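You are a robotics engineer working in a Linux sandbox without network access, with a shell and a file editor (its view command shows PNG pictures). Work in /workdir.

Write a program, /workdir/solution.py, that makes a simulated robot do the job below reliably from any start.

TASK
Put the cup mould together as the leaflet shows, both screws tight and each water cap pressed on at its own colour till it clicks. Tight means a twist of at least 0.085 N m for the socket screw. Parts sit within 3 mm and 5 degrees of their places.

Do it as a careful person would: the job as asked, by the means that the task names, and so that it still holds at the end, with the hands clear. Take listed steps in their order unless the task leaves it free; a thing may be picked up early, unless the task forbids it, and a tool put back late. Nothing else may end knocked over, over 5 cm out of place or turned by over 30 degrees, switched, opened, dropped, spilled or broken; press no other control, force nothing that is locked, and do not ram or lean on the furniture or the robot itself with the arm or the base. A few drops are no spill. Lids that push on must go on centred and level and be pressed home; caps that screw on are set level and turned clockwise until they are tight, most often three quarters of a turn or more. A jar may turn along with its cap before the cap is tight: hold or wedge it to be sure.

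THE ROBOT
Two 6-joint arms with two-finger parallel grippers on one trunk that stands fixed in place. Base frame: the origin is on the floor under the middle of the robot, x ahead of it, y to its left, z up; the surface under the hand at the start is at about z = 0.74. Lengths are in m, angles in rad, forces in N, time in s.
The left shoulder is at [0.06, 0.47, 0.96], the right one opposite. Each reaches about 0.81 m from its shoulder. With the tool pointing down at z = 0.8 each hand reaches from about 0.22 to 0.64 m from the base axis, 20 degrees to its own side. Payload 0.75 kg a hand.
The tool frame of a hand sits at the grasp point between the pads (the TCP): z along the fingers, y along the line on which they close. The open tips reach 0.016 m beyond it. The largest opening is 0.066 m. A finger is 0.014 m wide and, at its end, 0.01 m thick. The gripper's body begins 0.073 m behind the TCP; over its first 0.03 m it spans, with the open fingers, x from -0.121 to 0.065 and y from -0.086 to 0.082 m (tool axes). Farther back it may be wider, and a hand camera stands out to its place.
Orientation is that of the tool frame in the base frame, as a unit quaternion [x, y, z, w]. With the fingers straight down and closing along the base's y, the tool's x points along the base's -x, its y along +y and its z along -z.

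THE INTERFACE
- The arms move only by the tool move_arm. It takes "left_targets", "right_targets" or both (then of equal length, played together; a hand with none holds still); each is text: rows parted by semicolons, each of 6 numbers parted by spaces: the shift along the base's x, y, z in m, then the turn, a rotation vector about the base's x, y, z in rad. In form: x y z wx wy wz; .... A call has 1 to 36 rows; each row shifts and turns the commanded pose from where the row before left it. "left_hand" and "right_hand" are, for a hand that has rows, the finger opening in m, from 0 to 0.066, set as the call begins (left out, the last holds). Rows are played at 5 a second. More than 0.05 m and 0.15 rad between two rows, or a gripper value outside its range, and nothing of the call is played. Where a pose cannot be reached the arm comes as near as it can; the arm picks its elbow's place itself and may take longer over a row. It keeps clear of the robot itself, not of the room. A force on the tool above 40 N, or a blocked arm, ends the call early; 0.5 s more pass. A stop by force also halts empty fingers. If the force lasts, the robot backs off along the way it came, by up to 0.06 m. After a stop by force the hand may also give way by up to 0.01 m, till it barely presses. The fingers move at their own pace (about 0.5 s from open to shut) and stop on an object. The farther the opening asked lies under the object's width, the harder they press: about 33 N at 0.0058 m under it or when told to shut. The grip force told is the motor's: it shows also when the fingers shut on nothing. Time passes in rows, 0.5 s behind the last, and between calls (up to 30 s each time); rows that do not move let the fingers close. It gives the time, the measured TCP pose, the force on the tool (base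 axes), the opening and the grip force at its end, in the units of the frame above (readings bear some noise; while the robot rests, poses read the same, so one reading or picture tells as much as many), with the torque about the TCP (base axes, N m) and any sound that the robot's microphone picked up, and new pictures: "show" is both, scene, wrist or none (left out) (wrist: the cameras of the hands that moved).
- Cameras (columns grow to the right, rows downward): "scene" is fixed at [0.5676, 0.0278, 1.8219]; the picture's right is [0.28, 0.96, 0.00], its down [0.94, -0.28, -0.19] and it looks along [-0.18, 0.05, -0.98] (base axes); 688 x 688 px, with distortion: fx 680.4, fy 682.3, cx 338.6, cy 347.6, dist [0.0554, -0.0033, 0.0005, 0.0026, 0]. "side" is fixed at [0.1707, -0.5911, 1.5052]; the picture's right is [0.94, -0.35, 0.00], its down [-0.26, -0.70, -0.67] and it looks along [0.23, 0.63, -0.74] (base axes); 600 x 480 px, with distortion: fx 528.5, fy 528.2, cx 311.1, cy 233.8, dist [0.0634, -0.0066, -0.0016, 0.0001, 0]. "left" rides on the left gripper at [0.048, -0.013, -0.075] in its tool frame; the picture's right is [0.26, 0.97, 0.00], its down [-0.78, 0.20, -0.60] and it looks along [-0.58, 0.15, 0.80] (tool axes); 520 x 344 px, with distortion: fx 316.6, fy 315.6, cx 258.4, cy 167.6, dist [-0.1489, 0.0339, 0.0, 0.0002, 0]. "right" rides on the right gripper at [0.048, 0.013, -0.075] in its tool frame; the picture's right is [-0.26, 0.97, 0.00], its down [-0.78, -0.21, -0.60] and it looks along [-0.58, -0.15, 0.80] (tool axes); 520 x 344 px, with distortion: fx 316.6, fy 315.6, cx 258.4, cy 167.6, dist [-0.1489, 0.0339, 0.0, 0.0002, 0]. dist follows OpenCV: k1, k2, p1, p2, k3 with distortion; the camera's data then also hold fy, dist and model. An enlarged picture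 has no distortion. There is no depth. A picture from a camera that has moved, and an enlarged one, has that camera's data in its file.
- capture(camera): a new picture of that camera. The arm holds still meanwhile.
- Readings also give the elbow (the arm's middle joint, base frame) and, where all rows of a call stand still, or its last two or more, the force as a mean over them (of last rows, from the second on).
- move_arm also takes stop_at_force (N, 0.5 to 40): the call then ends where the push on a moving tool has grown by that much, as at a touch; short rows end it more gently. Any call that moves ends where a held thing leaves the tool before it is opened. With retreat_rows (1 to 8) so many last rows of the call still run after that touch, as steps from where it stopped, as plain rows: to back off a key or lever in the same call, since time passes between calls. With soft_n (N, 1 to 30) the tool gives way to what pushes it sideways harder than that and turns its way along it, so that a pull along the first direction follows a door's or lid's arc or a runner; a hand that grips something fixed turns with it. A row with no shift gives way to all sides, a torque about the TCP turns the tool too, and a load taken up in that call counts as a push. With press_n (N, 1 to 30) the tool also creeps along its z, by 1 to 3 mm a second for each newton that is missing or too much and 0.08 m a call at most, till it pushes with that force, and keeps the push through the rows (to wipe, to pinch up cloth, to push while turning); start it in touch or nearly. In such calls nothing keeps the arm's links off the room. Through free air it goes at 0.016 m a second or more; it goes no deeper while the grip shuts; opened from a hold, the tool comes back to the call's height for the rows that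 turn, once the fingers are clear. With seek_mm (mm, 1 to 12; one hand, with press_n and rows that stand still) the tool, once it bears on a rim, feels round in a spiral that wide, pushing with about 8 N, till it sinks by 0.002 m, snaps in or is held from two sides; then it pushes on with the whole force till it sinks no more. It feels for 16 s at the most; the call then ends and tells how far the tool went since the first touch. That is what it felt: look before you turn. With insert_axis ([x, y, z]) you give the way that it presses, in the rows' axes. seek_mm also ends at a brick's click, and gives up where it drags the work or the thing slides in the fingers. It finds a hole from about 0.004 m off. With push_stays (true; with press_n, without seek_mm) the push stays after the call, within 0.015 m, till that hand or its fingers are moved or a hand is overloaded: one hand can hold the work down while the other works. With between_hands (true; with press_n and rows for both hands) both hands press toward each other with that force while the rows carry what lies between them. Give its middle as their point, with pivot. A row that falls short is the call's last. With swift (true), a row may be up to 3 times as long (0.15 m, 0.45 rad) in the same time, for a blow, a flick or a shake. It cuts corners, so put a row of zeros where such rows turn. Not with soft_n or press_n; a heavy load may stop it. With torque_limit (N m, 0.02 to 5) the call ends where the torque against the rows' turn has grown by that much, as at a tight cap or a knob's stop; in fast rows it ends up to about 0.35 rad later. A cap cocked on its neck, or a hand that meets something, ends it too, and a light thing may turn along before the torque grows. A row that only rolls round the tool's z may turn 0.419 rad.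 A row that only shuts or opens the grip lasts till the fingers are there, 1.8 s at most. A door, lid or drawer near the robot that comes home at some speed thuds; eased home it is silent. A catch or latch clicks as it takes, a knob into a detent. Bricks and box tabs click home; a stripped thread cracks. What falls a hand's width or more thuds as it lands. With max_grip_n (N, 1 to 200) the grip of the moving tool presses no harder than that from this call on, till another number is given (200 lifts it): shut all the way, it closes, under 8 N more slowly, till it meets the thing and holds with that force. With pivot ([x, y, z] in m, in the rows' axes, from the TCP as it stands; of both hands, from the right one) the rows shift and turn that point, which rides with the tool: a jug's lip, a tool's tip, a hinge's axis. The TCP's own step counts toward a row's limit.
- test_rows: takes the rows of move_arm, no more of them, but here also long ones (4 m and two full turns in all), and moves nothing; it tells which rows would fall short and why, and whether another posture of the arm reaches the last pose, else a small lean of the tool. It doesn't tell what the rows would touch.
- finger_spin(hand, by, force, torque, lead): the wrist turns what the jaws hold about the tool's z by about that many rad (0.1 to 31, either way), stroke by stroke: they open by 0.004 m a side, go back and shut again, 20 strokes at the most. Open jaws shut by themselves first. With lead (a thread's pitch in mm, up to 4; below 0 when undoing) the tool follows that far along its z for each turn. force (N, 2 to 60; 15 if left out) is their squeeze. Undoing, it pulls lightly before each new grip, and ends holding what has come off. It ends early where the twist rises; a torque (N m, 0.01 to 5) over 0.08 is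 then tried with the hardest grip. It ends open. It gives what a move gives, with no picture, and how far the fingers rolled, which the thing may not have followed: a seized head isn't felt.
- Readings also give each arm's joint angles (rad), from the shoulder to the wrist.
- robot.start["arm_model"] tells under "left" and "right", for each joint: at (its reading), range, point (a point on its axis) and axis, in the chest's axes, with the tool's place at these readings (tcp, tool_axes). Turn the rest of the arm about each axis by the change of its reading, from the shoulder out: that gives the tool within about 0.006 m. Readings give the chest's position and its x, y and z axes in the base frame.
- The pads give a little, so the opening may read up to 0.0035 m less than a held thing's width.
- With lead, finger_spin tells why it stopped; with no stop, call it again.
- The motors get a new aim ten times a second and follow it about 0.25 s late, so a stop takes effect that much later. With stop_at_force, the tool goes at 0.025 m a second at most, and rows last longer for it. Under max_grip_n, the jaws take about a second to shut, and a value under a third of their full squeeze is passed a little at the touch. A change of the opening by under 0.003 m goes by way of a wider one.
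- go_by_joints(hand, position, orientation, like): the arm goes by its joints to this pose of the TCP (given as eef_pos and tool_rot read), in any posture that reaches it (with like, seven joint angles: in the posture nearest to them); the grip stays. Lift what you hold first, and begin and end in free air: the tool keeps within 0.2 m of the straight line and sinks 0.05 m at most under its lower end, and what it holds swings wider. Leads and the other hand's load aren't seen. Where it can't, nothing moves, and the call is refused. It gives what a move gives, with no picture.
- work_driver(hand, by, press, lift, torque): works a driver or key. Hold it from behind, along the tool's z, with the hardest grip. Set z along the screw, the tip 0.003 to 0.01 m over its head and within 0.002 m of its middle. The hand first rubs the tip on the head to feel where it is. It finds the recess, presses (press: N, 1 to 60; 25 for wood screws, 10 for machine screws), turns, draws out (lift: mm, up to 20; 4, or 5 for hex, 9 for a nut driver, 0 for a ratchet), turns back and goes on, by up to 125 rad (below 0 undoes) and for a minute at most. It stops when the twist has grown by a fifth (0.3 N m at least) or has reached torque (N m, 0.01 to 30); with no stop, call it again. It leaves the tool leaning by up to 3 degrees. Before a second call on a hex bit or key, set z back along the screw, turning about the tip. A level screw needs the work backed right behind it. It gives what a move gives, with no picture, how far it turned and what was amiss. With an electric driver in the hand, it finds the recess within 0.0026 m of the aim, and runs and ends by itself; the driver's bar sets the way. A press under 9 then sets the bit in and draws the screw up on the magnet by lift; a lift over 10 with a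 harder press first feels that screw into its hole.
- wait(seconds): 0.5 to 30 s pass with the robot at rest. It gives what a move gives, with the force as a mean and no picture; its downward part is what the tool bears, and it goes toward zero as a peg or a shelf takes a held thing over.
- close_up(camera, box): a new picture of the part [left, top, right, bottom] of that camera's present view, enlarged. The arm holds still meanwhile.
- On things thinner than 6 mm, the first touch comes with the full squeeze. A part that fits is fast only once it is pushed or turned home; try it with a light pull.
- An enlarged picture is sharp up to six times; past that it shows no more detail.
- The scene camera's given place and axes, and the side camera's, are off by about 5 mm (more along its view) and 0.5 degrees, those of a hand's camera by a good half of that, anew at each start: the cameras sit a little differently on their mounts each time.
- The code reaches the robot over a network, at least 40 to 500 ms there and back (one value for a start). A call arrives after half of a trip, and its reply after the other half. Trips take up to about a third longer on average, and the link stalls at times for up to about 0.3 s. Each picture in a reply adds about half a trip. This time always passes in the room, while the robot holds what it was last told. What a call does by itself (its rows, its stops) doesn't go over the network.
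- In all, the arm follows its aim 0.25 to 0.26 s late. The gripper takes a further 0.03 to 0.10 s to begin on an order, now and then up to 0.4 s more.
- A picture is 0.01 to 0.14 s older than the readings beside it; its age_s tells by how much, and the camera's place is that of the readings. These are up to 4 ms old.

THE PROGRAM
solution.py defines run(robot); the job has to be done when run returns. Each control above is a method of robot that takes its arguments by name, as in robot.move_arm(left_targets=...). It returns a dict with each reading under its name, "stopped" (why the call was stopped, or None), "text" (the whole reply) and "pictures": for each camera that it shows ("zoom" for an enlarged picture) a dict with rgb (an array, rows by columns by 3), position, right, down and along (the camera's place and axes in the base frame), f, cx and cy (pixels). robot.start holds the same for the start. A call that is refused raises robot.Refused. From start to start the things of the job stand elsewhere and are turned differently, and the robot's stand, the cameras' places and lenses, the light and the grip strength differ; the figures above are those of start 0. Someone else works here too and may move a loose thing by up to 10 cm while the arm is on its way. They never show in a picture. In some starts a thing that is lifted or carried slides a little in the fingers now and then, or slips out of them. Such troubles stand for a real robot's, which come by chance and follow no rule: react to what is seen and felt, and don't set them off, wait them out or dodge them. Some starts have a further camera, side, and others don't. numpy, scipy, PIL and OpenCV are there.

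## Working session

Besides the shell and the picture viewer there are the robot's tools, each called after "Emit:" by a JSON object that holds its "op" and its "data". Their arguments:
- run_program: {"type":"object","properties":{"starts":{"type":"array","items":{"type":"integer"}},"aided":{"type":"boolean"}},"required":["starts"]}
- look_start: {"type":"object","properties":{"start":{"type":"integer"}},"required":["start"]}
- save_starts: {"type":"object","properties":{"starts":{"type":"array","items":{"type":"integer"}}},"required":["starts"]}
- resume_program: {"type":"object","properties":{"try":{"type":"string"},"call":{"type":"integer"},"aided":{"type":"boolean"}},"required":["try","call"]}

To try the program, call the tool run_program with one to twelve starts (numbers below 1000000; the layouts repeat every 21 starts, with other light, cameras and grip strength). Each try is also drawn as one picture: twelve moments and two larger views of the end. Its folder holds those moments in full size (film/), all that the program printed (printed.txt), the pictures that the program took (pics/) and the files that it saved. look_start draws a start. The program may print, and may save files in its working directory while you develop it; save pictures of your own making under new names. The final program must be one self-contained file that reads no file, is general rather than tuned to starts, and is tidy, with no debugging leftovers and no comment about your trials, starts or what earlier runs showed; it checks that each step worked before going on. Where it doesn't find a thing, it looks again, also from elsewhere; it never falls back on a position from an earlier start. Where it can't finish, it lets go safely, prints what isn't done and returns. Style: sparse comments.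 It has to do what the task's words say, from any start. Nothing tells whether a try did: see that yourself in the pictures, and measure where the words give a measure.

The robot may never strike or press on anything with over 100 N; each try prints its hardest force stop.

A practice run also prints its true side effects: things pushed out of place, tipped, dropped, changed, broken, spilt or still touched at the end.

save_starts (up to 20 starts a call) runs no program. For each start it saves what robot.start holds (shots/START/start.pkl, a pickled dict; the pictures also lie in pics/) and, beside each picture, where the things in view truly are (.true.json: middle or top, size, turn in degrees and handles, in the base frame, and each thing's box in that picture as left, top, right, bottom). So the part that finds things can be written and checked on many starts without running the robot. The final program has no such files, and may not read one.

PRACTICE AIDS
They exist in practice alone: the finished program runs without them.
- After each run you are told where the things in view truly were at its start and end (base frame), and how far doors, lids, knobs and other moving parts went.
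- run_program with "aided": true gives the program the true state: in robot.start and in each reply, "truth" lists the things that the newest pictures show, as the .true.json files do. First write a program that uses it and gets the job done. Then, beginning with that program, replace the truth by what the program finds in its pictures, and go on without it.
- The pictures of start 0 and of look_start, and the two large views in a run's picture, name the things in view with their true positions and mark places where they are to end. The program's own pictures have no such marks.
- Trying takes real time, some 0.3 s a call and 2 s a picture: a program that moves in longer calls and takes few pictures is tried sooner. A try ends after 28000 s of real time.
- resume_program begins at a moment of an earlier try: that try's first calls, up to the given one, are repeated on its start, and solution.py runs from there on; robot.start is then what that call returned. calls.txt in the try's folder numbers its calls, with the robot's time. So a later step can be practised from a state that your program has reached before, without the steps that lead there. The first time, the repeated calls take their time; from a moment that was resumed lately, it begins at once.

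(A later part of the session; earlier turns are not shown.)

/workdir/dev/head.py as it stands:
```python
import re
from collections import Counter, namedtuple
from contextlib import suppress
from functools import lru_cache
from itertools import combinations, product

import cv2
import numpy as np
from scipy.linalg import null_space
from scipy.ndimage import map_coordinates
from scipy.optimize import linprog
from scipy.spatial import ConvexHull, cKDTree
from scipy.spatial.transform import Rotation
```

```bash
cd /workdir; cat src/job.py src/parts.py
```

```text
THREAD_TURNS, PITCH = 4, 0.001
# The twist is reckoned from the motors, so it must read well over the 0.085 N m that are asked for.
TIGHT, AMPLE = 0.2, 0.27
SIXTH, PLAY = np.radians([60, 8])


class Job(Fitter):
    """Builds the mould in the leaflet's order."""

    def __init__(self, robot):
        super().__init__(robot)
        self.planner = self.key_plan = self.worker = self.key_yaw = self.was = self.unread = None
        self.seated, self.places, self.strokes = [], [], Counter()

    def run_in(self, screw):
        """Turns the screw down by strokes of the whole hand about its axis, till the fingers slide on it."""
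        arm, hold, yaws = self.planner.strokes(screw)
        log("run in", arm.side, np.degrees(hold.lean), np.degrees(yaws[[0, -1]]), hold.tool[:3, 3])  #D
        plate, opening = self.world.top(), hold.openings[0]
        place, screw.heading, firm = (inv(plate.T) @ screw.T)[:, 3], None, False

        def at(yaw, height=0.0):
            screw.T[:2, 3] = (plate.T @ place)[:2]
            return upright(yaw, [*screw.T[:2, 3], TABLE + SCREW_HOME + height]) @ hold.tool

        self.travel(arm, arm.way_up(at(yaws[0], 0.012)), opening)
        arm.opening, arm.retreat = opening, (0.02, 0)
        while self.strokes[screw, "hand"] < 60:
            self.strokes[screw, "hand"] += 1
            left = 2 * np.pi * THREAD_TURNS - screw.turned
            screw.T[2, 3] = TABLE + SCREW_HOME + PITCH * max(left / 2 / np.pi, 0)
            view, head = self.sight(arm, screw), apply(screw.T, 0.021 * UP)
            if left < 0:
                near, before = arm.enlarge(view, head, 0.03), screw.heading
                keep("socket", CALLS[3], screw.T.copy(), near)  #D
                screw.heading, clear = socket_heading(near, screw.T, [arm.own_fingers()])
                log("   heading", np.degrees(screw.heading).round(1), round(clear, 2))  #D
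                if firm and before is not None and abs(wrap(6 * (screw.heading - before))) < 1:
                    self.seated.append(screw)
                    log("NOTE seated", np.degrees(screw.turned).round())  #D
                    return self.withdraw(arm)
            height = max(screw.T[2, 3] - TABLE - SCREW_HOME - 0.001, 0.0007)
            arm.line(at(yaws[0], height + 0.001), 0.004)
            arm.settle(at(yaws[0], height), head, SNUG * (1, 1, 0.8, 1, 1, 1), 4 if left > 0 else 7)
            arm.relax(0)
            log("   shut", arm.width, (small_motion(arm.tool() @ inv(at(yaws[0])), head) * 1e3).round(1))  #D
            yaw, bite = yaws[0], 0.0065 < arm.width < 0.0108
            firm = bite and (arm.tool() - at(yaw, height))[2, 3] < 0.0016
            if bite:
                span = left + 0.6 if left >= 0 else SIXTH / 2 + 0.01
                arm.go([at(y, height) for y in yaws[1:] if yaws[0] - y < span], free=False)
                yaw -= wrap(yaws[0] - yaw_of(arm.tool() @ inv(hold.tool)) - 2) + 2
                screw.turned += yaws[0] - yaw
            log("   turned", np.degrees(screw.turned).round(), arm.width, arm.read("contact_force"), arm.read("wrist_torque"), (small_motion(arm.tool() @ inv(at(yaw)), head) * 1e3).round(1))  #D
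            arm.relax(opening)
            arm.go([at(yaw, 0.006), *(at(y, 0.012) for y in np.linspace(yaw, yaws[0], 2 + int((yaws[0] - yaw) / 0.14)))])
        raise Trouble("the screw does not run down")

    def hand_over(self, giver, hold):
        taker = self.other(giver)
        self.travel(giver, [self.planner.meeting(giver, taker, hold) @ inv(giver.grip)])
        giver.check_grip(giver.view())
        stance = Stance(0, HALF_TURN, hold.openings[0], LOOK_BACK, (0, 0))
        self.take(giver.load, Plan(0, taker, hold, stance, stance))

    def fetch_key(self):
        """Gives the arm that holds the key ready for work."""
        key = self.world.one("key")
        if not any(arm.load for arm in self.arms):
            self.key_plan, self.worker = self.planner.key_plans(self.seated)
            log("key", self.key_plan.arm.side, np.degrees(self.key_plan.hold.lean), self.key_plan.take, self.worker and np.degrees(self.worker[1].lean))  #D
            self.wanted, self.key_yaw = key, yaw_of(key.T @ self.key_plan.take.turn)
            self.take(key, self.key_plan)
        if self.worker and self.key_plan.arm.load:
            self.hand_over(self.key_plan.arm, self.worker[1])
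        return next(arm for arm in self.arms if arm.load)

    def tighten(self, screw):
        """Turns the seated screw on with the key, a little at a time, till the twist has risen or the stroke ends."""
        def twist():
            shaft = (arm.held() - arm.tool())[:3, 3] * (1, 1, 0)
            return (arm.read("wrist_torque") - np.cross(shaft, arm.read("contact_force")))[2]

        arm = self.fetch_key()
        yaws = self.planner.key_stroke(arm, arm.hold, screw)[1]
        self.strokes[screw, "key"] += 1
        if yaws is None or self.strokes[screw, "key"] > 14:
            raise Trouble("the key does not get the screw tight")
        start = yaws[0] - (yaws[0] - screw.heading) % SIXTH
        heads = [upright(yaw, apply(screw.T, SCREW * UP)) for yaw in np.arange(start, yaws[-1] - 0.01, -PLAY / 2)]
        log("stroke", np.degrees([yaws[0], start, yaws[-1]]).round())  #D
        self.travel(arm, arm.way_up(raised(heads[0], 0.025) @ inv(arm.grip)))
        arm.go([raised(heads[0], 0.025) @ pose(rz(turn)) @ inv(arm.grip) for turn in (PLAY / 2, PLAY, PLAY, PLAY / 2, 0)])
        idle = twist()
        log("   idle", round(idle, 3), arm.read("wrist_torque"))  #D
        self.sight(arm)
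        arm.retreat = (0.02, 0)
        self.peck(arm, screw, heads[0], heads[::5] + heads[-1:])
        depth, self.unread = (arm.held() - heads[0])[2, 3], screw
        for head in heads[2:]:
            arm.go([raised(head, depth) @ inv(arm.grip)], free=False, push=4.0)
            screw.twist = twist() - idle
            log("   turned", round(screw.twist, 3), self.off(arm, head), arm.read("contact_force"), arm.read("wrist_torque"), arm.width)  #D
            if screw.twist > AMPLE or wrap(yaw_of(arm.held()) - yaw_of(head)) > 0.045:
                break
        log("NOTE twist", round(screw.twist, 2), np.degrees(start - yaw_of(head)).round())  #D
        self.ease_out(arm)
        self.withdraw(arm)

    def ease_out(self, arm):
        """Takes the twist off the key and wiggles it out of the socket."""
        arm.relax()
        start = arm.held()
        turns = np.r_[0.6 * PLAY, [1.2 * PLAY] * 2, 1.2 * PLAY + 0.05 * np.sin(np.arange(17) * np.pi / 2)]
        heights = np.r_[0, 0, 0, np.linspace(0, 0.01, 17)]
        poses = [raised(start, height) @ pose(rz(turn)) @ inv(arm.grip) for turn, height in zip(turns, heights)]
        arm.go(poses[:3], free=False)
        log("   turned back", self.off(arm, start), arm.read("contact_force"), arm.read("wrist_torque"), arm.width)  #D
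        arm.go(poses[3:], free=False)
        log("   eased out", self.off(arm, start), arm.read("contact_force"), arm.read("wrist_torque"), arm.width)  #D

    def read_socket(self, screw):
        """Reads the heading of the screw's socket, for the next stroke of the key."""
        arm, head = min(self.arms, key=lambda a: a.load is not None), apply(screw.T, SCREW * UP)
        self.park(self.other(arm))
        vantages = list(self.vantages(arm, head, [self.other(arm).tool()]))
        if not vantages:
            raise Trouble("no way to see the screw")
        self.travel(arm, [min(vantages, key=lambda v: v[1][2] / (v[1] @ v[1]))[0]], OPEN)
        near = arm.enlarge(self.sight(arm, screw), head, 0.03)
        keep("socket", CALLS[3], screw.T.copy(), near)  #D
        screw.heading, self.unread = socket_heading(near, screw.T, [])[0], None
        log("NOTE heading", np.degrees(screw.heading).round(1))  #D

    def return_key(self):
        arm, stance, holder = self.key_plan.arm, self.key_plan.take, self.world.one("holder")
        if not arm.load:
            self.hand_over(self.other(arm), self.key_plan.hold)
        key, home = arm.load, upright(self.key_yaw, apply(holder.T, IN_HOLDER[:3, 3]))
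        mouth = raised(home, (HOLDER - KEY_FOOT) * MM)
        self.travel(arm, arm.way_up(raised(mouth, 0.02) @ inv(arm.grip)))
        self.sight(arm)
        arm.retreat = stance.way
        self.peck(arm, holder, mouth, [home])
        self.lower(arm, home)
        self.park(self.other(arm))
        self.let_go(arm, stance, home)
        self.look_at(arm, key)
        self.wanted = None
        self.withdraw(arm)

    def carry_out(self, move):
        arm, thing = move.plan.arm, move.thing
        log(thing.kind, arm.side, np.degrees(move.plan.hold.lean).round(), [(round(s.cost, 1), round(yaw_of(s.turn), 2), *np.round([s.opening, s.back, *s.way], 3).tolist()) for s in move.plan[3:]], thing.T[:3, 3], move.goal[:3, 3], move.final)  #D
        self.wanted, self.was = thing, Thing(thing.kind, thing.T)
        arm.mishaps[thing.kind, move.plan.hold.lean] += 1
        self.take(thing, move.plan)
        (self.fit if move.final else self.stand)(arm, move.plan.put, move.goal)
        arm.mishaps[thing.kind, move.plan.hold.lean] -= 1
        self.wanted = None

    def pull_free(self, arm):
        """Lifts the load clear. A part that sticks in the mould or in the rack is left there."""
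        try:
            self.withdraw(arm)
        except Trouble:
            thing = arm.load
            if thing.kind == "key":
                self.ease_out(arm)
            elif gap(apply(arm.held(), thing.solids[0].skin), self.world.bodies(thing)).min() < 0:
                thing.T, arm.load, arm.retreat = arm.held(), None, (0, LOOK_BACK)

    def free_hands(self):
        """Takes the hands away from the work, and sets down the part that they still hold."""
        for arm in self.out[:]:
            if arm.load and not arm.lost_load():
                self.pull_free(arm)
            elif arm.load:
                arm.load.T, arm.load = arm.held(), None
            if not arm.load:
                arm.relax(max(arm.opening, arm.width))
            self.withdraw(arm)
        for arm in self.arms:
            if arm.load and arm.load.loose:
                self.stand(arm, *self.planner.refuge(arm))
                self.wanted = None

    def recover(self):
        """Clears the hands and finds again the thing that they were at."""
        self.free_hands()
        world, thing = self.world, self.wanted
        if thing and not any(arm.load for arm in self.arms):
            if thing.kind == "key":
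                self.clear_view()
                whole = world.picture("scene")
                world.find_key(whole, world.tiles("scene", whole))
            elif thing in world.things and not thing.placed:
                world.things.remove(thing)
                world.lost = [self.was, thing]
                world.on_mould = gap(np.r_[thing.middle[:2], TABLE][None], [world.one("base").body])[0] < 0.02
                self.places = [t.middle for t in world.lost][:1 + (np.linalg.norm(thing.middle - self.was.middle) > 0.08)]
            self.wanted = None
        if world.missing() and not any(arm.load for arm in self.arms):
            world.upset.update(world.missing())
            self.search(self.places)
            world.on_mould = True

    def next_move(self, stage):
        """Where there seems to be no way to a part, its place is doubted."""
        try:
            return self.planner.next_move(stage)
        except Trouble:
            for thing in self.planner.waiting(STEPS[stage].kind)[-1:]:
                self.wanted = self.was = thing
                self.world.not_there += [thing] * (not thing.examined)
            raise

    def advance(self, stage):
        """Takes the next action of this step of the leaflet; False when none is left."""
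        screws = [t for t in self.world.things if t.kind == "screw" and t.placed]
        loose, slack = [t for t in screws if t not in self.seated], [t for t in screws if t.twist < TIGHT]
        if self.planner.goals(STEPS[stage].kind):
            self.carry_out(self.next_move(stage))
        elif loose:
            self.run_in(loose[0])
        elif self.unread in slack:
            self.read_socket(self.unread)
        elif slack:
            self.tighten(slack[0])
        elif any(arm.load for arm in self.arms):
            self.return_key()
        else:
            return False
        return True

    def assemble(self):
        for stage in range(len(STEPS)):
            troubles, troubled, busy = 0, False, True
            while busy:
                try:
                    if troubled:
                        self.recover()
                    troubled = False
                    busy = self.advance(stage)
                except Trouble as trouble:
                    log("TROUBLE", trouble)  #D
                    troubles, troubled = troubles + 1, True
                    if troubles > 9:
                        raise

    def prepare(self):
        self.clear_view()
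        self.world.find_parts(*self.world.find_fixtures("scene"))
        log("missing", self.world.missing())  #D
        for arm in self.arms:
            self.calibrate(arm)
        self.search()
        self.planner = Planner(self.world, self.arms)

    def undone(self):
        things = self.world.things
        left = [f"fitting the {kind}" for kind in STAGE if sum(t.placed and t.kind == kind for t in things) < COUNT[kind]]
        left += ["tightening the screws"] * (sum(t.twist >= TIGHT for t in things) < 2)
        return ", ".join(left or ["putting the key back"])

    def put_down(self, arm):
        """Lowers the load onto whatever lies under it, and lets go."""
        bottom = apply(arm.held(), arm.load.solids[-1].skin)[:, 2].min()
        with suppress(Trouble):
            arm.line(raised(arm.tool(), TABLE - bottom), 0.005, free=False, stop_at_force=15)
        self.let_go(arm, NO_STANCE._replace(back=LOOK_BACK), arm.held())

    def finish(self):
        """Leaves both hands empty and clear of the work."""
        for attempt in range(5):
            with suppress(Trouble, self.robot.Refused):
                for arm in self.arms:
                    if arm.load and attempt > 1:
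                        self.put_down(arm)
                self.free_hands()
                if any(arm.load for arm in self.arms):
                    self.return_key()
                for arm in self.out[:]:
                    self.park(arm)
                return

    def work(self):
        try:
            self.prepare()
            self.assemble()
        except (Trouble, self.robot.Refused) as trouble:
            log("NOTE gave up:", trouble)  #D
            print(f"Gave up: {trouble}. Not done: {self.undone()}.")
        finally:
            self.finish()
SCREW_HOLE = (57, 17)
NIPPLE = (112, -36)
KEY, KEY_FOOT, HOLDER = 108, 4, 45
MASS = {"stripper": 0.15, "cavity": 0.4, "runner": 0.25}
SHEET = [(-210, 0, 10), (210, 0, 10), (210, 145, 267), (-210, 145, 267)]
SHAPES = {
    "core": [Turned(solid((10.8, 0), (12, 1.2), (12, 20), (15, 20), (15, 30), (14, 30), (10.8, 52), (9, 54)))],
    "ring": [Turned([(16.5, 0), (17.9, 0), (19, 1.1), (19, 8.9), (17.9, 10), (16.5, 10), (15.4, 8.9), (15.4, 1.1),
                     (16.5, 0)])],
    "pillar": [Turned(solid((4.5, 0), (6, 1.5), (6, 68), (4.5, 70)))],
    "insert": [Turned(solid((17.7, 0), (19, 1.3), (19, 27.3), (18.5, 27.8), (9, 27.8), (9, 38), (7.5, 40)))],
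    "screw": [Turned(solid((2.3, 0), (3, 0.7), (3, 18), (5, 18), (5, 23.5), (4.5, 24)), [(3.3, 24)])],
    "bush": [Turned(solid((4.9, 0), (6, 1.1), (6, 13.5), (12, 13.5), (12, 24.3), (10.8, 25.5)), [(2.9, 25.5)])],
    "collar": [Turned([(13.6, 0), (22.8, 0), (24, 1.2), (24, 10.8), (22.8, 12), (13.6, 12), (12.4, 10.8), (12.4, 1.2),
                       (13.6, 0)])],
    **dict.fromkeys(("red cap", "blue cap"), [Turned(solid((10.9, 0), (10.9, 17.5), (9.5, 17.5), (9.5, 23.6), (6.5, 27)))]),
    "stripper": [slab(170, 52, 0, 10, pair(72, 0, 13.5) + pair(30, 0, 39.6))],
    "cavity": [slab(170, 52, 0, 28, pair(72, 0, 12.9) + pair(30, 0, 38.4) + pair(*SCREW_HOLE, 5.8))],
    "runner": [slab(170, 52, 0, 14, pair(72, 0, 12.8) + pair(30, 0, 19.3) + pair(*SCREW_HOLE, 6.7) + [(0, 0, 12.4)])],
    "base": [slab(180, 64, 12, 32, pair(72, 0, 12.4) + pair(30, 0, 24.4), foot=False),
             bevelled(269.6, 115.8, 0, 12.15, 1.1, [(s * NIPPLE[0], NIPPLE[1], 33.9) for s in (1, -1)]),
             *[Turned(solid((4.45, 12), (4.45, 27), (3.4, 28)), at=(s * NIPPLE[0], NIPPLE[1], 0)) for s in (1, -1)],
             *[Turned(solid((4.55, 13.9), (2, 14)), at=(s * x, y, 0)) for s in (1, -1)
               for x, y in ((120, 44), (60, -47))]],
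    "rack": [slab(230, 28, 2.5, 26, [(-100, 0, 13.8), (-55, 0, 13.8), (-10, 0, 13.6), (35, 0, 7.2), (75, 0, 7.2)],
                  foot=False), slab(254, 28, 0, 2.5, foot=False)],
    "holder": [slab(32, 32, 3, HOLDER, [(0, 0, 8)]), slab(56, 32, 0, 3, marks=pair(21.4, 0, 7), foot=False)],
    "key": [pebble((80.2, 16, 20), KEY - 10, 3.75), smooth([*hexagon(4.85, 0)[1:], *hexagon(4.85, KEY - 20)[1:]])],
    "leaflet": [Hull(SHEET + [(x, 150, 0) for x, _, _ in SHEET[:2]] + [(x, -4, 0) for x, _, _ in SHEET[:2]],
                     sides(SHEET))],
}
THREADED = [Turned(SHAPES["screw"][0].profile / MM, [(3.3, 24), *((3, z) for z in np.arange(1.5, 17, 2.2))])]
SOCKET = [socket(5.2, 20.4, 24, 6.6)]


def fingers(opening, margin=0.0):
    """Both fingers in the tool frame; with a margin they only serve to hide things."""
    out = []
    for s in (1, -1):
        def rim(x0, x1, y0, y1, z):
            corners = ((x1 + margin, y0 - margin), (x0 - margin, y0 - margin), (x0 - margin, y1 + margin),
                       (x1 + margin, y1 + margin))
            return [np.array((x, s * (opening / MM / 2 + y), z)) for x, y in corners]
        tip, mid = rim(-0.9, 9.1, 0, 1.3, 15.3 + margin), rim(-19, 19.6, 4.7, 24.7, -38)
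        lines = [(a, a + (b - a) * k) for a, b, k in zip(tip, mid, (0.8, 1, 0.1, 0.6))] + [tip[:2]]
        out.append(Hull(tip + mid, lines))
        if margin:
            out.append(Hull(mid + rim(-25, 26, 5.5, 24, -44) + rim(-28, 29, 6, 24, -50) + rim(-28, 29, 6, 24, -58)
                            + rim(-22, 22, 6, 26, -75)))
    return out
```

```bash
cd /workdir; cat my/p1_a.txt my/p1_b.txt | grep -v "time for"; echo ----; cat my/p1_old_a.txt my/p1_old_b.txt | grep -v "time for"; sed -n 296,332p src/plan.py; cat dev/p1.py; cat dev/mock.py | head -60
```

```text
0 [0.46 0.03] screw:l36/4/1@0[-19. 118.]->[-210.   60.] screw:l29/0/1@0[17. 90.]->[-390.  140.] core:r46/2/6 insert:r15/0/9 insert:l8/0/9 66
1 [ 0.46 -0.02] insert:l22/0/9 insert:l29/1/9 45
16 [0.46 0.03] screw:l22/0/0@0[-7. 93.]->[-270.   80.] screw:l36/14/1@3[  8. 158.]->[-350.   60.] insert:l8/0/9 insert:r15/1/9 75
18 [0.51 0.13] screw:l29/3/0@0[ 38. 109.]->[-210.   90.] insert:r46/1/10 insert:l22/1/9 40
----
0 [0.46 0.03] screw:l29/6/1@0[-19. 118.]->[-210.   60.] screw:l29/0/1@0[17. 90.]->[-390.  140.] core:r46/3/6 insert:r15/0/9 insert:l8/0/9 51
1 [ 0.46 -0.02] insert:l22/0/9 insert:l29/1/9 30
2 [ 0.41 -0.07] insert:l36/0/9 insert:r0/0/9 39
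3 [ 0.46 -0.02] screw:l29/0/0@0[-19.  93.]->[-320.  160.] ring:r54/9/6(0.005, 0.06) insert:r15/0/10 insert:r8/0/9 34
4 [ 0.46 -0.02] screw:l41/1/1@0[36. 84.]->[  -0. -160.] core:l41/16/6 insert:r8/0/9 insert:l15/0/9 31
5 [0.51 0.18] screw:l41/1/1@0[170. 102.]->[-400.   90.] insert:r22/0/0@5[424.  58.]->[ 120. -110.] insert:l0/0/9 insert:l41/0/10 runner:l22/0/1@6[-338.  193.]->[-280.  110.]WEB 27
6 [0.46 0.08] insert:l8/0/9 insert:l0/0/9 22
7 [ 0.41 -0.02] screw:r22/4/1@0[ 85. 154.]->[ -40. -150.] insert:l22/1/9 insert:r0/0/9 red cap:l50/2/9 40
10 [ 0.46 -0.12] screw:r22/0/0@0[-73.  94.]->[-200. -160.] stripper:l50/4/6 insert:r0/0/9 insert:r0/0/9 40
11 [0.46 0.08] screw:r54/7/2(0.005, 0.06)@0[188. 170.]->[ 100. -120.] insert:l41/1/10 insert:l0/0/9 45
12 [ 0.46 -0.02] insert:r22/0/9 insert:r8/0/9 28
13 [0.51 0.13] insert:l8/0/9 insert:l22/0/9 33
14 [ 0.46 -0.02] insert:r22/2/9 insert:l15/0/9 25
15 [ 0.46 -0.02] screw:r22/3/0@0[ 76. 116.]->[ -40. -180.] insert:r8/0/9 insert:r22/0/9 runner:l15/0/1@6[-339.  211.]->[-380.  140.]WEB bush:r36/1/8 29
16 [0.46 0.03] screw:l42/3/2@0[  8. 158.]->[-350.   60.] screw:l22/0/0@0[-7. 93.]->[-270.   80.] insert:l8/0/9 insert:r15/1/9 34
17 [0.46 0.03] core:r41/5/5 insert:l15/0/9 insert:l41/0/10 bush:r29/4/7 30

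        near = [backed(tool, d) for d in (0, 0.012, 0.03)]
        cost, opening = good_enough(hold.openings, lambda o: self.rate(near, hand_points(arm.side, o)))
        if cost >= limit:
            return NO_STANCE
        far, back = good_enough((LOOK_BACK, 0.1, 0.14),
                                lambda d: self.rate(arm.way_up(tool, 0, d)[3:], hand_points(arm.side, opening)))
        if far >= limit:
            return NO_STANCE
        out, way = good_enough(self.ways, loaded)
        return Stance(self.costs[h, y] + max(cost, far, out), self.turns[y] @ self.skews[h], opening, back, way)


def carry(takes, puts, best=NO_PLAN):
    """The best plan that joins the two, if it beats the one given."""
    bounds = np.array([hold.cost for hold in takes.holds]) + takes.bounds.min(1) + 1.5 * puts.bounds.min(1)
    for h in np.argsort(bounds):
        if bounds[h] < 0.85 * best.cost - 0.5 and takes.best(h).cost < np.inf:
            hold, take, put = takes.holds[h], takes.best(h), puts.best(h)
            best = min(best, Plan(hold.cost + take.cost + 1.5 * put.cost, takes.arm, hold, take, put), key=first)
    return best


def stroke(room, arm, hold, foot, step, least, most):
    """The cost and the falling headings of the best stroke about the upright through foot; its sizes are in degrees."""
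    yaws, best = np.radians(np.arange(360, -360, -step)), (np.inf, None)
    tools = np.array([upright(yaw, foot) for yaw in yaws]) @ hold.tool
    strains = strain(arm, np.array([tools, raised(tools, 0.02)])).max(0)
    fit = strains < 4
    if fit.any():
        P = hand_points(arm.side, hold.openings[0], 14)
        fit[fit] = room.gap(apply_each(tools[fit], P[P[:, 2] < 0])).min(1) > 0.005
    for n in range(round(least / step), round(most / step) + 1, 2):
        for i in np.flatnonzero(np.convolve(fit, np.ones(n + 1), "valid") > n):
            best = min(best, (hold.cost + 300 / (n * step) + strains[i:i + n + 1].mean(), yaws[i:i + n + 1]), key=first)
    return best
exec(open('dev/geo.py').read())
import time
class R: pass
LEAF=pickle.load(open('my/leaf.pkl','rb'))
def mkworld(i):
    w=World(None); B=true_base(i); w.things=[Thing('base',B),Thing('rack',B@RACK_BEHIND),Thing('key',B@HOLDER_BESIDE@IN_HOLDER),Thing('holder',B@HOLDER_BESIDE),Thing('leaflet',LEAF[i][0] if i not in (4,11,13) else B@pose(p=(0,.27,0)))]
    w.things+=[Thing(k,T) for k,T in truth(i)]
    if i not in (4,11,13) and w.has_room('red cap',LEAF[i][1]): w.things.append(Thing('red cap',LEAF[i][1]))
    return w
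def mkarms(i):
    r=R(); r.start=pickle.load(open(f'shots/{i}/start.pkl','rb')); return [Arm(r,s) for s in('left','right')]
if __name__=='__main__' and sys.argv[0].endswith('p1.py'):
  for i in map(int,sys.argv[1:]):
    arms=mkarms(i); w=mkworld(i); w.red_side=1; B=w.one('base').T; t0=time.time(); out=[]; P=Planner(w,arms)
    for stage,step in enumerate(STEPS):
        n=0
        while P.goals(step.kind) and P.waiting(step.kind) and n<6:
            n+=1
            try: m=P.next_move(stage)
            except Trouble as e:
                t=P.waiting(step.kind)[0]; out.append(f'FAIL {e} {(inv(B)@t.T)[:2,3]*1e3}'); t.T=P.goals(step.kind)[0]; t.placed=True; continue
            p=m.plan
            if p.cost>14 or not m.final: out.append(f'{m.thing.kind}:{p.arm.side[0]}{np.degrees(p.hold.lean):.0f}/{p.take.cost:.0f}/{p.put.cost:.0f}'+(f'{p.take.way}' if p.take.way[1] else '')+(f'b{p.take.back}' if p.take.back>.06 else '')+('' if m.final else f'@{stage}{((inv(B)@m.thing.T)[:2,3]*1e3).round()}->{((inv(B)@m.goal)[:2,3]*1e3).round()}')+('WEB' if p.hold.cost>29 else ''))
            m.thing.T=m.goal; m.thing.placed=m.final
    print(i,B[:2,3].round(2),' '.join(out),round(time.time()-t0),flush=True)
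# dry run of the job's logic: ideal arms, no real vision
import sys
exec(open('dev/p1.py').read().split("if __name__")[0]); exec(''.join(open(f'src/{n}.py').read() for n in('scout','fitter','job')))
GIVE=GIVE*0; BAND=BAND*1e-3
def align(view,bodies,fixed,pivot,spread,*a,**k): return np.eye(4),0.9,np.eye(6)*1e-8
def match(*a): return 0.8,1.0,(0,0)
def pinpoint(view,bodies,others,pivot,doubt): return np.eye(4),0.9,doubt
HEAD=[0.3]
def socket_heading(*a):
    if 'read_socket' in [f.name for f in traceback.extract_stack()]: HEAD[0]-=0.3
    return HEAD[0]%(np.pi/3),0.5
def slide(view,solids,T,*a): return T
def track(looks,solids,T): return T,0.6
def table_colour(*a): return np.ones(3)
World.best_posture=lambda s,t,looks:(0.6,t.T)
World.picture=lambda *a,**k:None
World.tiles=lambda *a:None
World.find_key=lambda *a:None
World.look_again=lambda s,*a:s.find_parts() or []
World.look_with_hand=lambda s,*a:s.missing() and s.find_parts()
Arm.locate=lambda *a,**k:0.9
Arm.calibrate_mount=lambda *a:None
Arm.learn_friction=lambda *a:None
orub=Arm.rub
def rub(s,point,push,radius,shift=np.zeros(3)):
    orub(s,point,push,radius,shift)
    if s.load and radius>=0.001 and push<9: s.line(raised(s.tool(),-0.006))
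Arm.rub=rub
otake=Job.take
def take(s,thing,plan): s.robot.robot.w=plan.hold.width; otake(s,thing,plan)
Job.take=take
class Ears(Arm):
    pass
orub2=Arm.rub
def rub2(s,point,push,*a):
    orub2(s,point,push,*a); s.clicks+=push==10
Arm.rub=rub2
def dump(): pass
class Mock:
    Refused=RuntimeError
    def __init__(s,i,fails=()):
        s.start=pickle.load(open(f'shots/{i}/start.pkl','rb')); s.r=dict(s.start); s.r['text']=''; s.n=0; s.fails=fails; s.w=0.01
        s.aim={a:fk(a,np.delete(s.r[a+'_joint angles'],2)*JOINT_SIGN[a]) for a in('left','right')}
    def move_arm(s,**k):
        s.r=dict(s.r); s.n+=1; s.r['stopped']=None; s.r['pictures']={}
        for a in s.aim:
            if a+'_targets' in k:
                rows=k[a+'_targets'].split(';'); assert len(rows)<=36
                for row in rows:
                    x=np.array(row.split(),float); assert np.linalg.norm(x[:3])<=.05 and np.linalg.norm(x[3:])<=.15
                    s.aim[a]=motion(x,s.aim[a][:3,3])@s.aim[a]
                s.r['t']+=len(rows)*.2+.5
                s.r[a+'_joint angles']=np.insert(ik(a,s.aim[a])*JOINT_SIGN[a],2,0)
                if a+'_hand' in k:
                    o=k[a+'_hand']; s.r[a+'_gripper_width']=o if o else (0.009 if 'run_in' in [f.name for f in traceback.extract_stack()] else s.w-.001)
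                st=[f.name for f in traceback.extract_stack()]; s.tq=getattr(s,'tq',0)+0.03 if 'tighten' in st and not {'peck','travel','take'}&set(st) else 0; s.r[a+'_wrist_torque']=[0,0,s.tq]
                if s.n in s.fails: s.r['stopped']='mock'; s.r[a+'_gripper_width']=0 if s.n%2 else s.r[a+'_gripper_width']
        return s.r
    def capture(s,camera): return {'pictures':{camera:s.start['pictures'][camera]}}
    def close_up(s,camera,box): return {'pictures':{'zoom':s.start['pictures'][camera]}}
```

```bash
cd /workdir; export OMP_NUM_THREADS=1 OPENBLAS_NUM_THREADS=1; pkill -f p1.py; sed -n 60,100p dev/mock.py; (timeout 200 python3 dev/mock.py 5 > my/m5.out 2>&1; cp my/mock.txt my/mock5.txt); tail -5 my/m5.out; grep -E "TROUBLE|NOTE|run in|key|stroke" my/mock5.txt | cut -c1-200 | head -40
```

```text
    def close_up(s,camera,box): return {'pictures':{'zoom':s.start['pictures'][camera]}}
i=int(sys.argv[1]); LOGFILE.append(open('my/mock.txt','w'))
robot=Counted(Mock(i,[int(a) for a in sys.argv[2:]])); job=Job(robot); WORLD.append(job.world); W0=mkworld(i)
def ff(s,camera): s.things=[Thing(t.kind,t.T) for t in W0.things]; s.red_side=1; return None,None
World.find_fixtures=ff
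count=[0]
def fp(s,*a,**k):
    count[0]+=1
    if count[0]%6==0:
        for kind in s.missing():
            s.things.append(Thing(kind,next(t.T for t in W0.things if t.kind==kind and all(np.abs(u.T-t.T).max()>1e-3 for u in s.things if u.kind==kind))))
World.find_parts=fp
job.work(); print('\n'.join(NOTES)); print(CALLS)
[644 p177 1243s 54r 53c] NOTE twist 0.27 44.0
[670 p186 1310s 56r 55c] NOTE pecks key screw 1
[680 p186 1330s 56r 55c] NOTE twist 0.27 44.0
[723 p199 1415s 57r 57c] NOTE pecks key holder 1
[845, 1622.1000000000047, 1797911690.2470014, 234]
[402 p122 694s 43r 43c] NOTE pecks screw runner 1
[438 p135 769s 47r 47c] NOTE pecks screw runner 1
[446 p136 791s 48r 48c] run in left 0.0 [  60. -120.] [0.0041 0.     0.034 ]
[520 p149 963s 50r 49c] NOTE seated 1500.0
[521 p149 966s 50r 50c] run in left 8.0 [  52.5 -127.5] [0.0023 0.     0.0349]
[588 p161 1122s 51r 51c] NOTE seated 1470.0
[589 p161 1125s 52r 51c] key right 59.99999999999999 Stance(cost=np.float64(2.1683446151786643), turn=array([[-0.9703, -0.2419,  0.    ,  0.    ],
[592 p162 1140s 52r 51c]    seen key 0.8 1.0 [0. 0. 0.]
[594 p163 1142s 52r 52c]    seen key 0.8 1.0 [0. 0. 0.]
[603 p166 1160s 52r 52c]    seen key 0.8 1.0 [0. 0. 0.]
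[605 p167 1162s 52r 52c]    seen key 0.8 1.0 [0. 0. 0.]
[613 p168 1172s 52r 52c] stroke [ 28.  17. -82.]
[634 p177 1223s 54r 53c] NOTE pecks key screw 1
[644 p177 1243s 54r 53c] NOTE twist 0.27 44.0
[648 p177 1253s 54r 53c] stroke [ 18.  17. -92.]
[670 p186 1310s 56r 55c] NOTE pecks key screw 1
[680 p186 1330s 56r 55c] NOTE twist 0.27 44.0
[690 p188 1364s 56r 56c]    seen key 0.8 1.0 [0. 0. 0.]
[692 p189 1366s 56r 56c]    seen key 0.8 1.0 [0. 0. 0.]
[723 p199 1415s 57r 57c] NOTE pecks key holder 1
[732 p200 1433s 58r 57c]    seen key 0.8 1.0 [0. 0. 0.]
```

```bash
cd /workdir; cat src/arm.py
```

```text
OPEN = 0.066
PINCH = np.array([0.0041, 0, 0.0125])
TRAVEL = TABLE + 0.185
REACH = 0.596
STAND = (0.17, 0.825)
LOWEST = np.array([-1.75, -1.6, 0.48, -3.0, 0.22, -3.0])
HIGHEST = np.array([1.75, 1.21, 3.0, 3.0, 2.15, 3.0])
BAND = np.array([1.8, 12.5, 6.5, 2.2, 2.8, 3.0]) * 1e-3
GIVE = np.array([0, 2.1, 1.9, 14, 7.7, 0]) * 1e-3
JERK = np.array([0.8, 2.0, 2.2, 0.9, 1.7, 1.0]) * 1e-3
TICK = 1.534e-3
LOCAL = np.array([0.0005] * 3 + [0.0012] * 3)
ERRORS = np.r_[0.02, 0.012, 0.012, 0.06, 0.04, 0.04, [0.007] * 3, [0.002] * 3, LOCAL]


class Trouble(Exception):
    """A step did not work."""


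def lever(r):
    """Carries a small motion, shift and turn, over to a point r away."""
    return np.block([[np.eye(3), np.cross(np.eye(3), r).T], [np.zeros((3, 3)), np.eye(3)]])


def raised(T, height):
    return pose(p=height * UP) @ T


def backed(T, distance):
    return T @ pose(p=-distance * UP)


def spaced(length):
    return np.linspace(0, length, 1 + int(np.ceil(length / 0.015)))


def straight(A, B, step):
    x = small_motion(B @ inv(A), A[:3, 3])
    n = 1 + int(max(np.linalg.norm(x[:3]) / step, np.linalg.norm(x[3:]) / 0.11))
    return [motion(x * k / n, A[:3, 3]) @ A for k in range(1, n + 1)]


class Arm:
    """One arm. It learns its joints' friction from the readings, and where the hand truly is from pictures."""

    def __init__(self, robot, side):
        self.robot, self.side, self.reading = robot, side, robot.start
        self.load = self.hold = self.grip = self.shown = None
        self.push, self.opening, self.retreat, self.clicks, self.mishaps = 0.0, OPEN, (0, 0), 0, Counter()
        self.aim = fk(side, self.q + 0.7 * self.sag(self.q))
        self.band = BAND.copy()
        self.friction_cov = np.array([np.diag([0.004, b / 5]) ** 2 for b in BAND])
        self.errors, self.cov = np.zeros(18), np.diag(ERRORS ** 2)
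        told = pose(Rotation.from_quat(self.read("tool_rot")).as_matrix(), self.read("eef_pos"))
        self.mount = inv(told) @ View(robot.start["pictures"][side]).T

    def read(self, name):
        return self.reading[f"{self.side}_{name}"]

    @property
    def q(self):
        return np.delete(self.read("joint angles"), 2) * JOINT_SIGN[self.side]

    @property
    def width(self):
        return self.read("gripper_width")

    def sag(self, q):
        """How far each joint's aim must lead to bear the weight of the arm and its load, and to push down."""
        T, points, axes = chain(self.side, q)
        load = (MASS.get(self.load.kind, 0) if self.load else 0) - self.push / 9.81
        masses = ((0.8, points[1:3].mean(0), 1), (0.7, points[2:4].mean(0), 2), (1.2, apply(T, -0.12 * UP), 5),
                  (load, apply(T, PINCH), 5))
        return GIVE * sum(9.81 * m * (np.cross(at - points, UP) * axes).sum(1) * (np.arange(6) <= last)
                          for m, at, last in masses)

    def tool(self, q=None):
        e = self.errors
        T = motion(e[6:12], SHOULDER[self.side]) @ fk(self.side, (self.q if q is None else q) + e[:6])
        return motion(e[12:], T[:3, 3]) @ T

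    def held(self):
        return self.tool() @ self.grip

    def nominal(self, T):
        T = T.copy()
        T[..., :3, 3] -= self.errors[12:15]
        T[..., :3, :3] = rot(-self.errors[15:]) @ T[..., :3, :3]
        return inv(motion(self.errors[6:12], SHOULDER[self.side])) @ T

    def joints(self, T):
        return ik(self.side, self.nominal(T)) - self.errors[:6]

    def meets_body(self, T):
        """Whether the hand comes near the robot's stand or the arm's own foot."""
        T, foot = self.nominal(T), SHOULDER[self.side]
        meets, near = np.array(np.linalg.norm(wrist(self.side, T)[..., :2], axis=-1) < 0.2), T[..., 0, 3] < 0.41
        x, y, z = np.moveaxis(apply_each(T[near], hand_points(self.side, OPEN, 30)).astype(np.float32), -1, 0)
        stand = np.hypot(np.maximum(x - STAND[0], 0), np.maximum(z - STAND[1], 0)) < 0.032
        meets[near] |= (stand | (np.hypot(x - foot[0], y - foot[1]) < 0.125)).any(-1)
        return meets

    def reaches(self, T):
        q = self.joints(T)
        fit = np.array(((q > LOWEST) & (q < HIGHEST)).all(-1) & (q[..., 2] + self.errors[2] > LOWEST[2]))
        fit[fit] = ~self.meets_body(T[fit])
        return fit

    def slopes(self, q, point):
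        """How the hand moves at the point with each of the hidden errors."""
        to_point = lever(point - fk(self.side, q)[:3, 3])
        return np.hstack([to_point @ jacobian(self.side, q), lever(point - SHOULDER[self.side]), to_point])

    def learn(self, q, point, x, C):
        """Takes in that the hand was seen x, with covariance C, away from where it was thought to be."""
        H = self.slopes(q, point)
        gain = self.cov @ H.T @ np.linalg.inv(H @ self.cov @ H.T + C)
        self.errors = self.errors + gain @ x
        self.cov = self.cov - gain @ H @ self.cov

    def forget(self, before, after):
        keep = np.r_[np.ones(12), np.full(6, np.exp(-np.linalg.norm(after - before) / 0.5))]
        self.errors, self.cov = self.errors * keep, self.cov * np.outer(keep, keep)
        J = jacobian(self.side, after) * (after != before) * 0.3 * TICK
        self.cov[12:, 12:] += np.diag((1 - keep[12:] ** 2) * LOCAL ** 2) + J @ J.T

    def call(self, control, **arguments):
        before = self.q
        try:
            self.reading = control(**arguments)
        except self.robot.Refused as refusal:
            self.lose_aim()
            raise Trouble(f"the {self.side} arm refused: {refusal}") from None
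        self.clicks += bool(re.search("heard.*(click|snap)", self.reading["text"]))
        self.forget(before, self.q)

    def lose_aim(self):
        """A stop sets the aim to the measured pose, from which the arm sinks as far as friction lets it."""
        self.push = 0.0
        sag = self.sag(self.q)
        self.aim = fk(self.side, self.q + sag - np.clip(sag, -self.band, self.band))
        self.friction_cov[:, 0, 0] = (2 * BAND + 0.005) ** 2

    def play(self, aims, opening=None, **options):
        rows = []
        for T in aims:
            x = small_motion(T @ inv(self.aim), self.aim[:3, 3])
            n = 1 + int(max(np.linalg.norm(x[:3]) / 0.049, np.linalg.norm(x[3:]) / 0.148))
            rows += [" ".join(f"{v:.7f}" for v in x / n)] * n
            self.aim = T
        if opening is not None:
            options[f"{self.side}_hand"] = float(np.clip(opening, 0, OPEN))
        for i in range(0, len(rows), 36):
            self.call(self.robot.move_arm, **{f"{self.side}_targets": ";".join(rows[i:i + 36])}, **options)
            if self.reading["stopped"] or "out of reach" in self.reading["text"]:
                self.lose_aim()
                raise Trouble(f"the {self.side} arm was stopped: {self.reading['stopped'] or 'out of reach'}")

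    def follow(self, path, opening=None, free=True, push=0.0, **options):
        """Goes through these joint angles, each joint's aim leading by what its friction takes, and eases to rest."""
        start = last = self.q
        aims = [ik(self.side, self.aim)]
        command, way = aims[0] - self.sag(start), np.zeros(6)
        self.push = push
        for q in path:
            moves = np.abs(q - last) > 0.3 * TICK
            way = np.where(moves, np.sign(q - last), way)
            last = np.where(moves, q, last)
            command = np.where(moves, q + way * self.band, command)
            aims.append(command + self.sag(last))
        while np.abs(aims[-1] - aims[-2]).max() > 0.004:
            aims.insert(-1, (aims[-1] + aims[-2]) / 2)
        self.play([fk(self.side, q) for q in aims[1:] + aims[-1:]], opening, **options)
        LOG.append((self.side, free, start, last, way, command, self.q, self.band.copy(), len(path)))  #D
        if free and not push:
            self.learn_friction(command - self.q - way * self.band, way, np.linalg.norm(last - start))

    def learn_friction(self, misses, way, distance):
        command = ik(self.side, self.aim)
        for j, P in enumerate(self.friction_cov):
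            P += np.diag([0.003, 0.05 * BAND[j]]) ** 2 * (0.01 + min(distance, 1.5))
            if way[j]:
                h = np.array([1, way[j]])
                gain = P @ h / (h @ P @ h + (2 * JERK[j]) ** 2)
                command[j] -= gain[0] * misses[j]
                self.band[j] = np.clip(self.band[j] + gain[1] * misses[j], 0.5 * BAND[j], 1.7 * BAND[j])
                P -= np.outer(gain, h @ P)
        self.aim = fk(self.side, command)

    def go(self, poses, opening=None, free=True, **options):
        self.follow([self.joints(T) for T in poses], opening, free, **options)

    def line(self, T, step=0.02, opening=None, free=True, **options):
        self.go(straight(self.tool(), T, step), opening, free, **options)

    def rub(self, point, push, radius, shift=np.zeros(3)):
        """Pushes down while the point slides by shift and circles. Shoulder and elbow keep their aims."""
        joints = [0, 3, 4, 5]
        J = self.slopes(self.q, point)[:, joints] * np.array([1, 1, 0.3, 0.05, 0.05, 0.08])[:, None]
        steps = np.zeros((6, 3))
        steps[joints] = np.linalg.pinv(J)[:, :3]
        sizes = np.r_[0, 0, 0.5, [1] * 9, 0.5, 0] if radius else np.zeros(3)
        places = [shift * min(1, k / 3) + radius * size * rz(k * np.pi / 4)[:, 0] for k, size in enumerate(sizes)]
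        self.follow([self.q + steps @ p for p in places], free=False, push=push)

    def slant(self, point):
        """How the point moves, for each unit that it rises, when the shoulder alone moves."""
        way = self.slopes(self.q, point)[:3, 1]
        return way / way[2]

    def dip(self, point, depth):
        """Lowers the point by the shoulder alone, so that the other joints add no scatter."""
        step = -depth / self.slopes(self.q, point)[2, 1] * np.eye(6)[1]
        self.follow([self.q + k * step for k in (0.5, 1)], free=False)

    def relax(self, opening=None):
        self.push = 0.0
        self.play([fk(self.side, self.q + self.sag(self.q))] * 2, opening)

    def set_fingers(self, opening, **options):
        self.play([self.aim] * 2, opening, **options)

    def settle(self, T, point, slack, tries, free=True):
        """Brings the hand to T, within slack at the point, by as few joints as will do: each adds its own scatter."""
        for attempt in range(tries + 1):
            error = small_motion(T @ inv(self.tool()), point) / slack
            if np.linalg.norm(error) < 1 or attempt == tries:
                return np.linalg.norm(error) < 1
            J = self.slopes(self.q, point)[:, :6] / slack[:, None]
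            options = []
            for joints in (list(c) for n in range(1, 7) for c in combinations(range(6), n)):
                step = np.zeros(6)
                step[joints] = np.linalg.lstsq(J[:, joints], error, rcond=None)[0]
                options.append((((error - J @ step) ** 2).sum() + ((J * JERK)[:, joints] ** 2).sum(), step))
            self.follow([self.q + min(options, key=first)[1]], free=free)

    def polar(self, T):
        """The wrist's bearing and distance from the shoulder, the tool's height, its heading off that bearing, its lean."""
        x, y, _ = wrist(self.side, T)
        bearing, heading = np.arctan2(y, x), np.arctan2(-T[0, 1], T[1, 1])
        lean = np.arctan2(T[:3, 2] @ rz(heading)[:, 0], -T[2, 2])
        roll = ik(self.side, T)[5]
        return np.array([bearing, np.hypot(x, y), T[2, 3], wrap(heading - bearing + roll) - roll, lean])

    def from_polar(self, c):
        R = tool_rot(c[0] + c[3], c[4])
        return pose(R, [*(SHOULDER[self.side] + c[1] * rz(c[0])[:, 0] + HAND * R[:, 2])[:2], c[2]])

    def ascent(self, T, height):
        """Poses from T straight up by height, drawn in where that is out of reach."""
        poses = np.array([raised(T, z) for z in spaced(max(height, 0))])
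        W = wrist(self.side, self.nominal(poses))
        out, most = np.hypot(W[:, 0], W[:, 1]), np.clip(np.linalg.norm(W[0]), REACH, REACH + 0.002)
        poses[:, :2, 3] -= W[:, :2] * np.maximum(1 - np.sqrt(most ** 2 - W[:, 2] ** 2) / out, 0)[:, None]
        return list(poses)

    def way_up(self, T, lift=0.0, back=0.0):
        """Poses from T up by lift, back along the fingers, and on up to travelling height."""
        way = self.ascent(T, lift)
        way += [backed(way[-1], d) for d in spaced(back)[1:]]
        long = self.load is not None and (self.load.kind == "key" or self.load.overturned)
        return way + self.ascent(way[-1], TRAVEL + 0.035 * long - way[-1][2, 3])[1:]

    def sweep(self, *stations):
        poses = []
        for a, b in zip(stations, stations[1:]):
            d = np.abs(b - a)
            n = 1 + int(max(np.hypot(0.7 * d[0], np.hypot(d[1], d[2])) / 0.04, (d[0] + d[3] + d[4]) / 0.13))
            poses += [self.from_polar(a + (b - a) * k / n) for k in range(1, n + 1)]
        return poses

    def folded(self, bearing):
        """A resting pose near the shoulder; the bearing counts outward."""
        bearing *= np.sign(SHOULDER[self.side][1])
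        return pose(tool_rot(bearing), SHOULDER[self.side] + rz(bearing) @ (0.26, 0, 0.02))

    def shadow(self, T, eye):
        """The share of the table that the arm, with its hand at T, hides from the eye."""
        joints = chain(self.side, ik(self.side, T))[1]
        P = np.vstack([np.linspace(a, b, 8) for a, b in zip(joints[1:4], [*joints[2:4], T[:3, 3]])])
        rays = grid((X, 0.24, 0.02), (Y, 0.5, 0.02)) + (0.48, 0, TABLE) - eye
        misses = np.linalg.norm(np.cross(rays[:, None], P - eye), axis=2).min(1) / np.linalg.norm(rays, axis=1)
        return np.mean(misses < 0.07)

    def view(self):
        view = View(self.robot.capture(camera=self.side)["pictures"][self.side])
        view.q, view.told = self.q, view.T
        view.T = self.tool() @ self.mount
        snapshot(self)  #D
        return view

    def enlarge(self, view, point, width):
        """An enlarged picture, about that wide at the point, of the view just taken."""
        extent = np.array([view.w, view.h]) * np.clip(width / pixel_size(view, point) / view.w, 1 / 6, 1)
        corner = np.clip(view.project(point) - extent / 2, 0, (view.w, view.h) - extent)
        box = [int(b) for b in (*corner, *(corner + extent))]
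        near = View(self.robot.close_up(camera=self.side, box=box)["pictures"]["zoom"])
        near.T = view.T @ inv(view.told) @ near.T
        return near

    def own_fingers(self, q=None):
        return fingers(self.width, 1.0), self.tool(q)

    def calibrate_mount(self, views):
        """Finds where the camera truly sits on the hand from the open fingers in its pictures."""
        shape, here = fingers(self.width), np.eye(4)
        shifts, found = grid(*[(e, 0.011, 0.001) for e in np.eye(3)]), []
        for view in views:
            view.T = self.mount
        E = outline(views[0], shape, here)
        start = shifts[sum(shift_scores(view, E, here, shifts, 3) for view in views).argmax()]
        for view in views:
            D = align(view, [(shape, here)], [], self.mount[:3, 3], [0.003] * 3 + [0.005] * 3, start=np.r_[start, 0, 0, 0])[0]
            found.append(small_motion(D, self.mount[:3, 3]))
        self.mount = inv(motion(np.median(found, 0), self.mount[:3, 3])) @ self.mount

    def lost_load(self):
        return self.width < self.hold.width - 0.0055

    def feel_load(self):
        if self.lost_load():
            raise Trouble(f"the {self.load.kind} has slipped from the fingers")

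    def check_grip(self, view):
        """Measures how the part sits in the fingers; if it shows worse than before, it may have slid."""
        self.feel_load()
        thing, tool = self.load, self.tool()
        held, pinch, across = tool @ self.grip, apply(tool, PINCH), tool[:3, 1]
        up = held[:3, 2] if abs(held[:3, 2] @ across) < 0.9 else tool[:3, 2]
        up = -up if up @ tool[:3, 2] > 0 else up
        ahead = np.cross(across, up)
        shifts = [0.0008 * ahead, 0.0001 * across, 0.0006 * up]
        turns = [0.002 * ahead, 0.015 * across, (1e-6 if thing.round else 0.003) * up]
        spread = np.array([np.r_[s, 0, 0, 0] for s in shifts] + [np.r_[0, 0, 0, t] for t in turns]).T

        def fit(reaches, rise=0.0, tilt=0.0):
            T = motion(np.r_[rise * up, tilt * across], pinch) @ held
            D, share, _ = align(view, [(thing.solids, T)], [self.own_fingers()], pinch, spread, reaches, spacing=2.0)
            return share, D @ T

        share, T = fit((3, 2, 2))
        if share < min(self.shown - 0.06, 0.8) or share < 0.55:
            starts = [(rise, 0) for rise in np.arange(0.006, -0.02, -0.003)] + [(0, tilt) for tilt in (-0.14, -0.07, 0.07, 0.14)]
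            other = max((fit((8, 6, 4, 3, 2, 2), *start) for start in starts), key=first)
            log("   wide", round(share, 2), round(other[0], 2), (small_motion(other[1] @ inv(held), pinch) * 1e3).round(1))  #D
            if other[0] > share + 0.06:
                share, T = other
        thing.T, self.grip, self.shown = T, inv(tool) @ T, share
        x = small_motion(inv(self.first_grip) @ self.grip, np.zeros(3))  #D
        log("   in hand", round(share, 2), (x[:3] * 1e3).round(2), np.degrees(x[3:]).round(2))  #D

    def locate(self, view, bodies, hiding=(), doubt=0.0):
        """Finds the hand from where known things show in its picture; doubt is how well they are known."""
        view.T = self.tool(view.q) @ self.mount
        eye, hiding = view.T[:3, 3], [self.own_fingers(view.q), *hiding]
        E = scene_outline(view, bodies, hiding, 7)
        if len(E) < 40:
            return 0.0
        H = self.slopes(view.q, eye)
        prior = 4 * H @ self.cov @ H.T + np.diag([(doubt + 0.0004) ** 2] * 3 + [0.001 ** 2] * 3)
        shift, turn = (np.sqrt(np.trace(prior[k, k]) / 3) for k in (slice(3), slice(3, 6)))
        reach = min(0.04, 1.5 * (shift + 0.2 * turn))
        start, reaches = np.zeros(6), (8, 6, 4, 3, 2, 2)
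        if reach > 0.005:
            right, down, along = view.T[:3, :3].T
            shifts = grid((right, reach, 0.003), (down, reach, 0.003), (along, reach / 2, 0.007))
            fits = []
            for spin in grid((along, min(0.11, 1.5 * turn), 0.035)):
                scores = shift_scores(view, E, motion(np.r_[0, 0, 0, spin], eye), shifts, 6)
                fits.append((scores.max(), np.r_[shifts[scores.argmax()], spin]))
            start, reaches = max(fits, key=first)[1], (14, 12, 10, *reaches)
            prior += np.diag([0.003 ** 2] * 3 + [0.015 ** 2] * 3)
        D, share, C = align(view, bodies, hiding, eye, np.linalg.cholesky(prior), reaches, start)
        x = small_motion(inv(D), eye)
        log("   locate", len(E), round(share, 2), (small_motion(inv(D), self.tool(view.q)[:3, 3]) * 1e3).round(1), round(reach * 1e3, 1))  #D
        if share > 0.55:
            self.learn(view.q, eye, x, C + np.diag([doubt ** 2 + 1e-9] * 3 + [(2 * doubt) ** 2 + 1e-8] * 3))
            view.T = self.tool(view.q) @ self.mount
        return share
```

```bash
cd /workdir; export OMP_NUM_THREADS=1 OPENBLAS_NUM_THREADS=1; cat dev/build.py; python3 dev/build.py; tail -30 solution.py; grep -n "Late\|4200" solution.py; rm -rf src_ctx16a; cp -r src src_ctx16a
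```

```text
import sys
main=sys.argv[1] if len(sys.argv)>1 else 'dev/main.py'
files=['dev/head.py']+[f'src/{n}.py' for n in('kin','shapes','parts','vision','find','world')]+['dev/log.py']+[f'src/{n}.py' for n in('arm','plan','order','scout','fitter','job')]+[main]
s=''.join(open(f).read() for f in files)
open('solution.py','w').write(s); compile(s,'solution.py','exec')
                    self.return_key()
                for arm in self.out[:]:
                    self.park(arm)
                return

    def work(self):
        try:
            self.prepare()
            self.assemble()
        except (Trouble, self.robot.Refused) as trouble:
            log("NOTE gave up:", trouble)  #D
            print(f"Gave up: {trouble}. Not done: {self.undone()}.")
        finally:
            self.finish()


def run(robot):
    LOGFILE.append(open("log.txt", "w"))
    robot = Counted(robot)
    try:
        job = Job(robot)
        WORLD.append(job.world)
        job.work()
    except Exception:
        traceback.print_exc(file=LOGFILE[0])
        NOTES.append(traceback.format_exc()[-300:])
    log("NOTE end")
    dump()
    LOGFILE[0].close()
    print("\n".join(NOTES[-14:]))
1187:class Late(Exception): pass
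1195:            if time.time() - CALLS[2] > 4200: raise Late()
```

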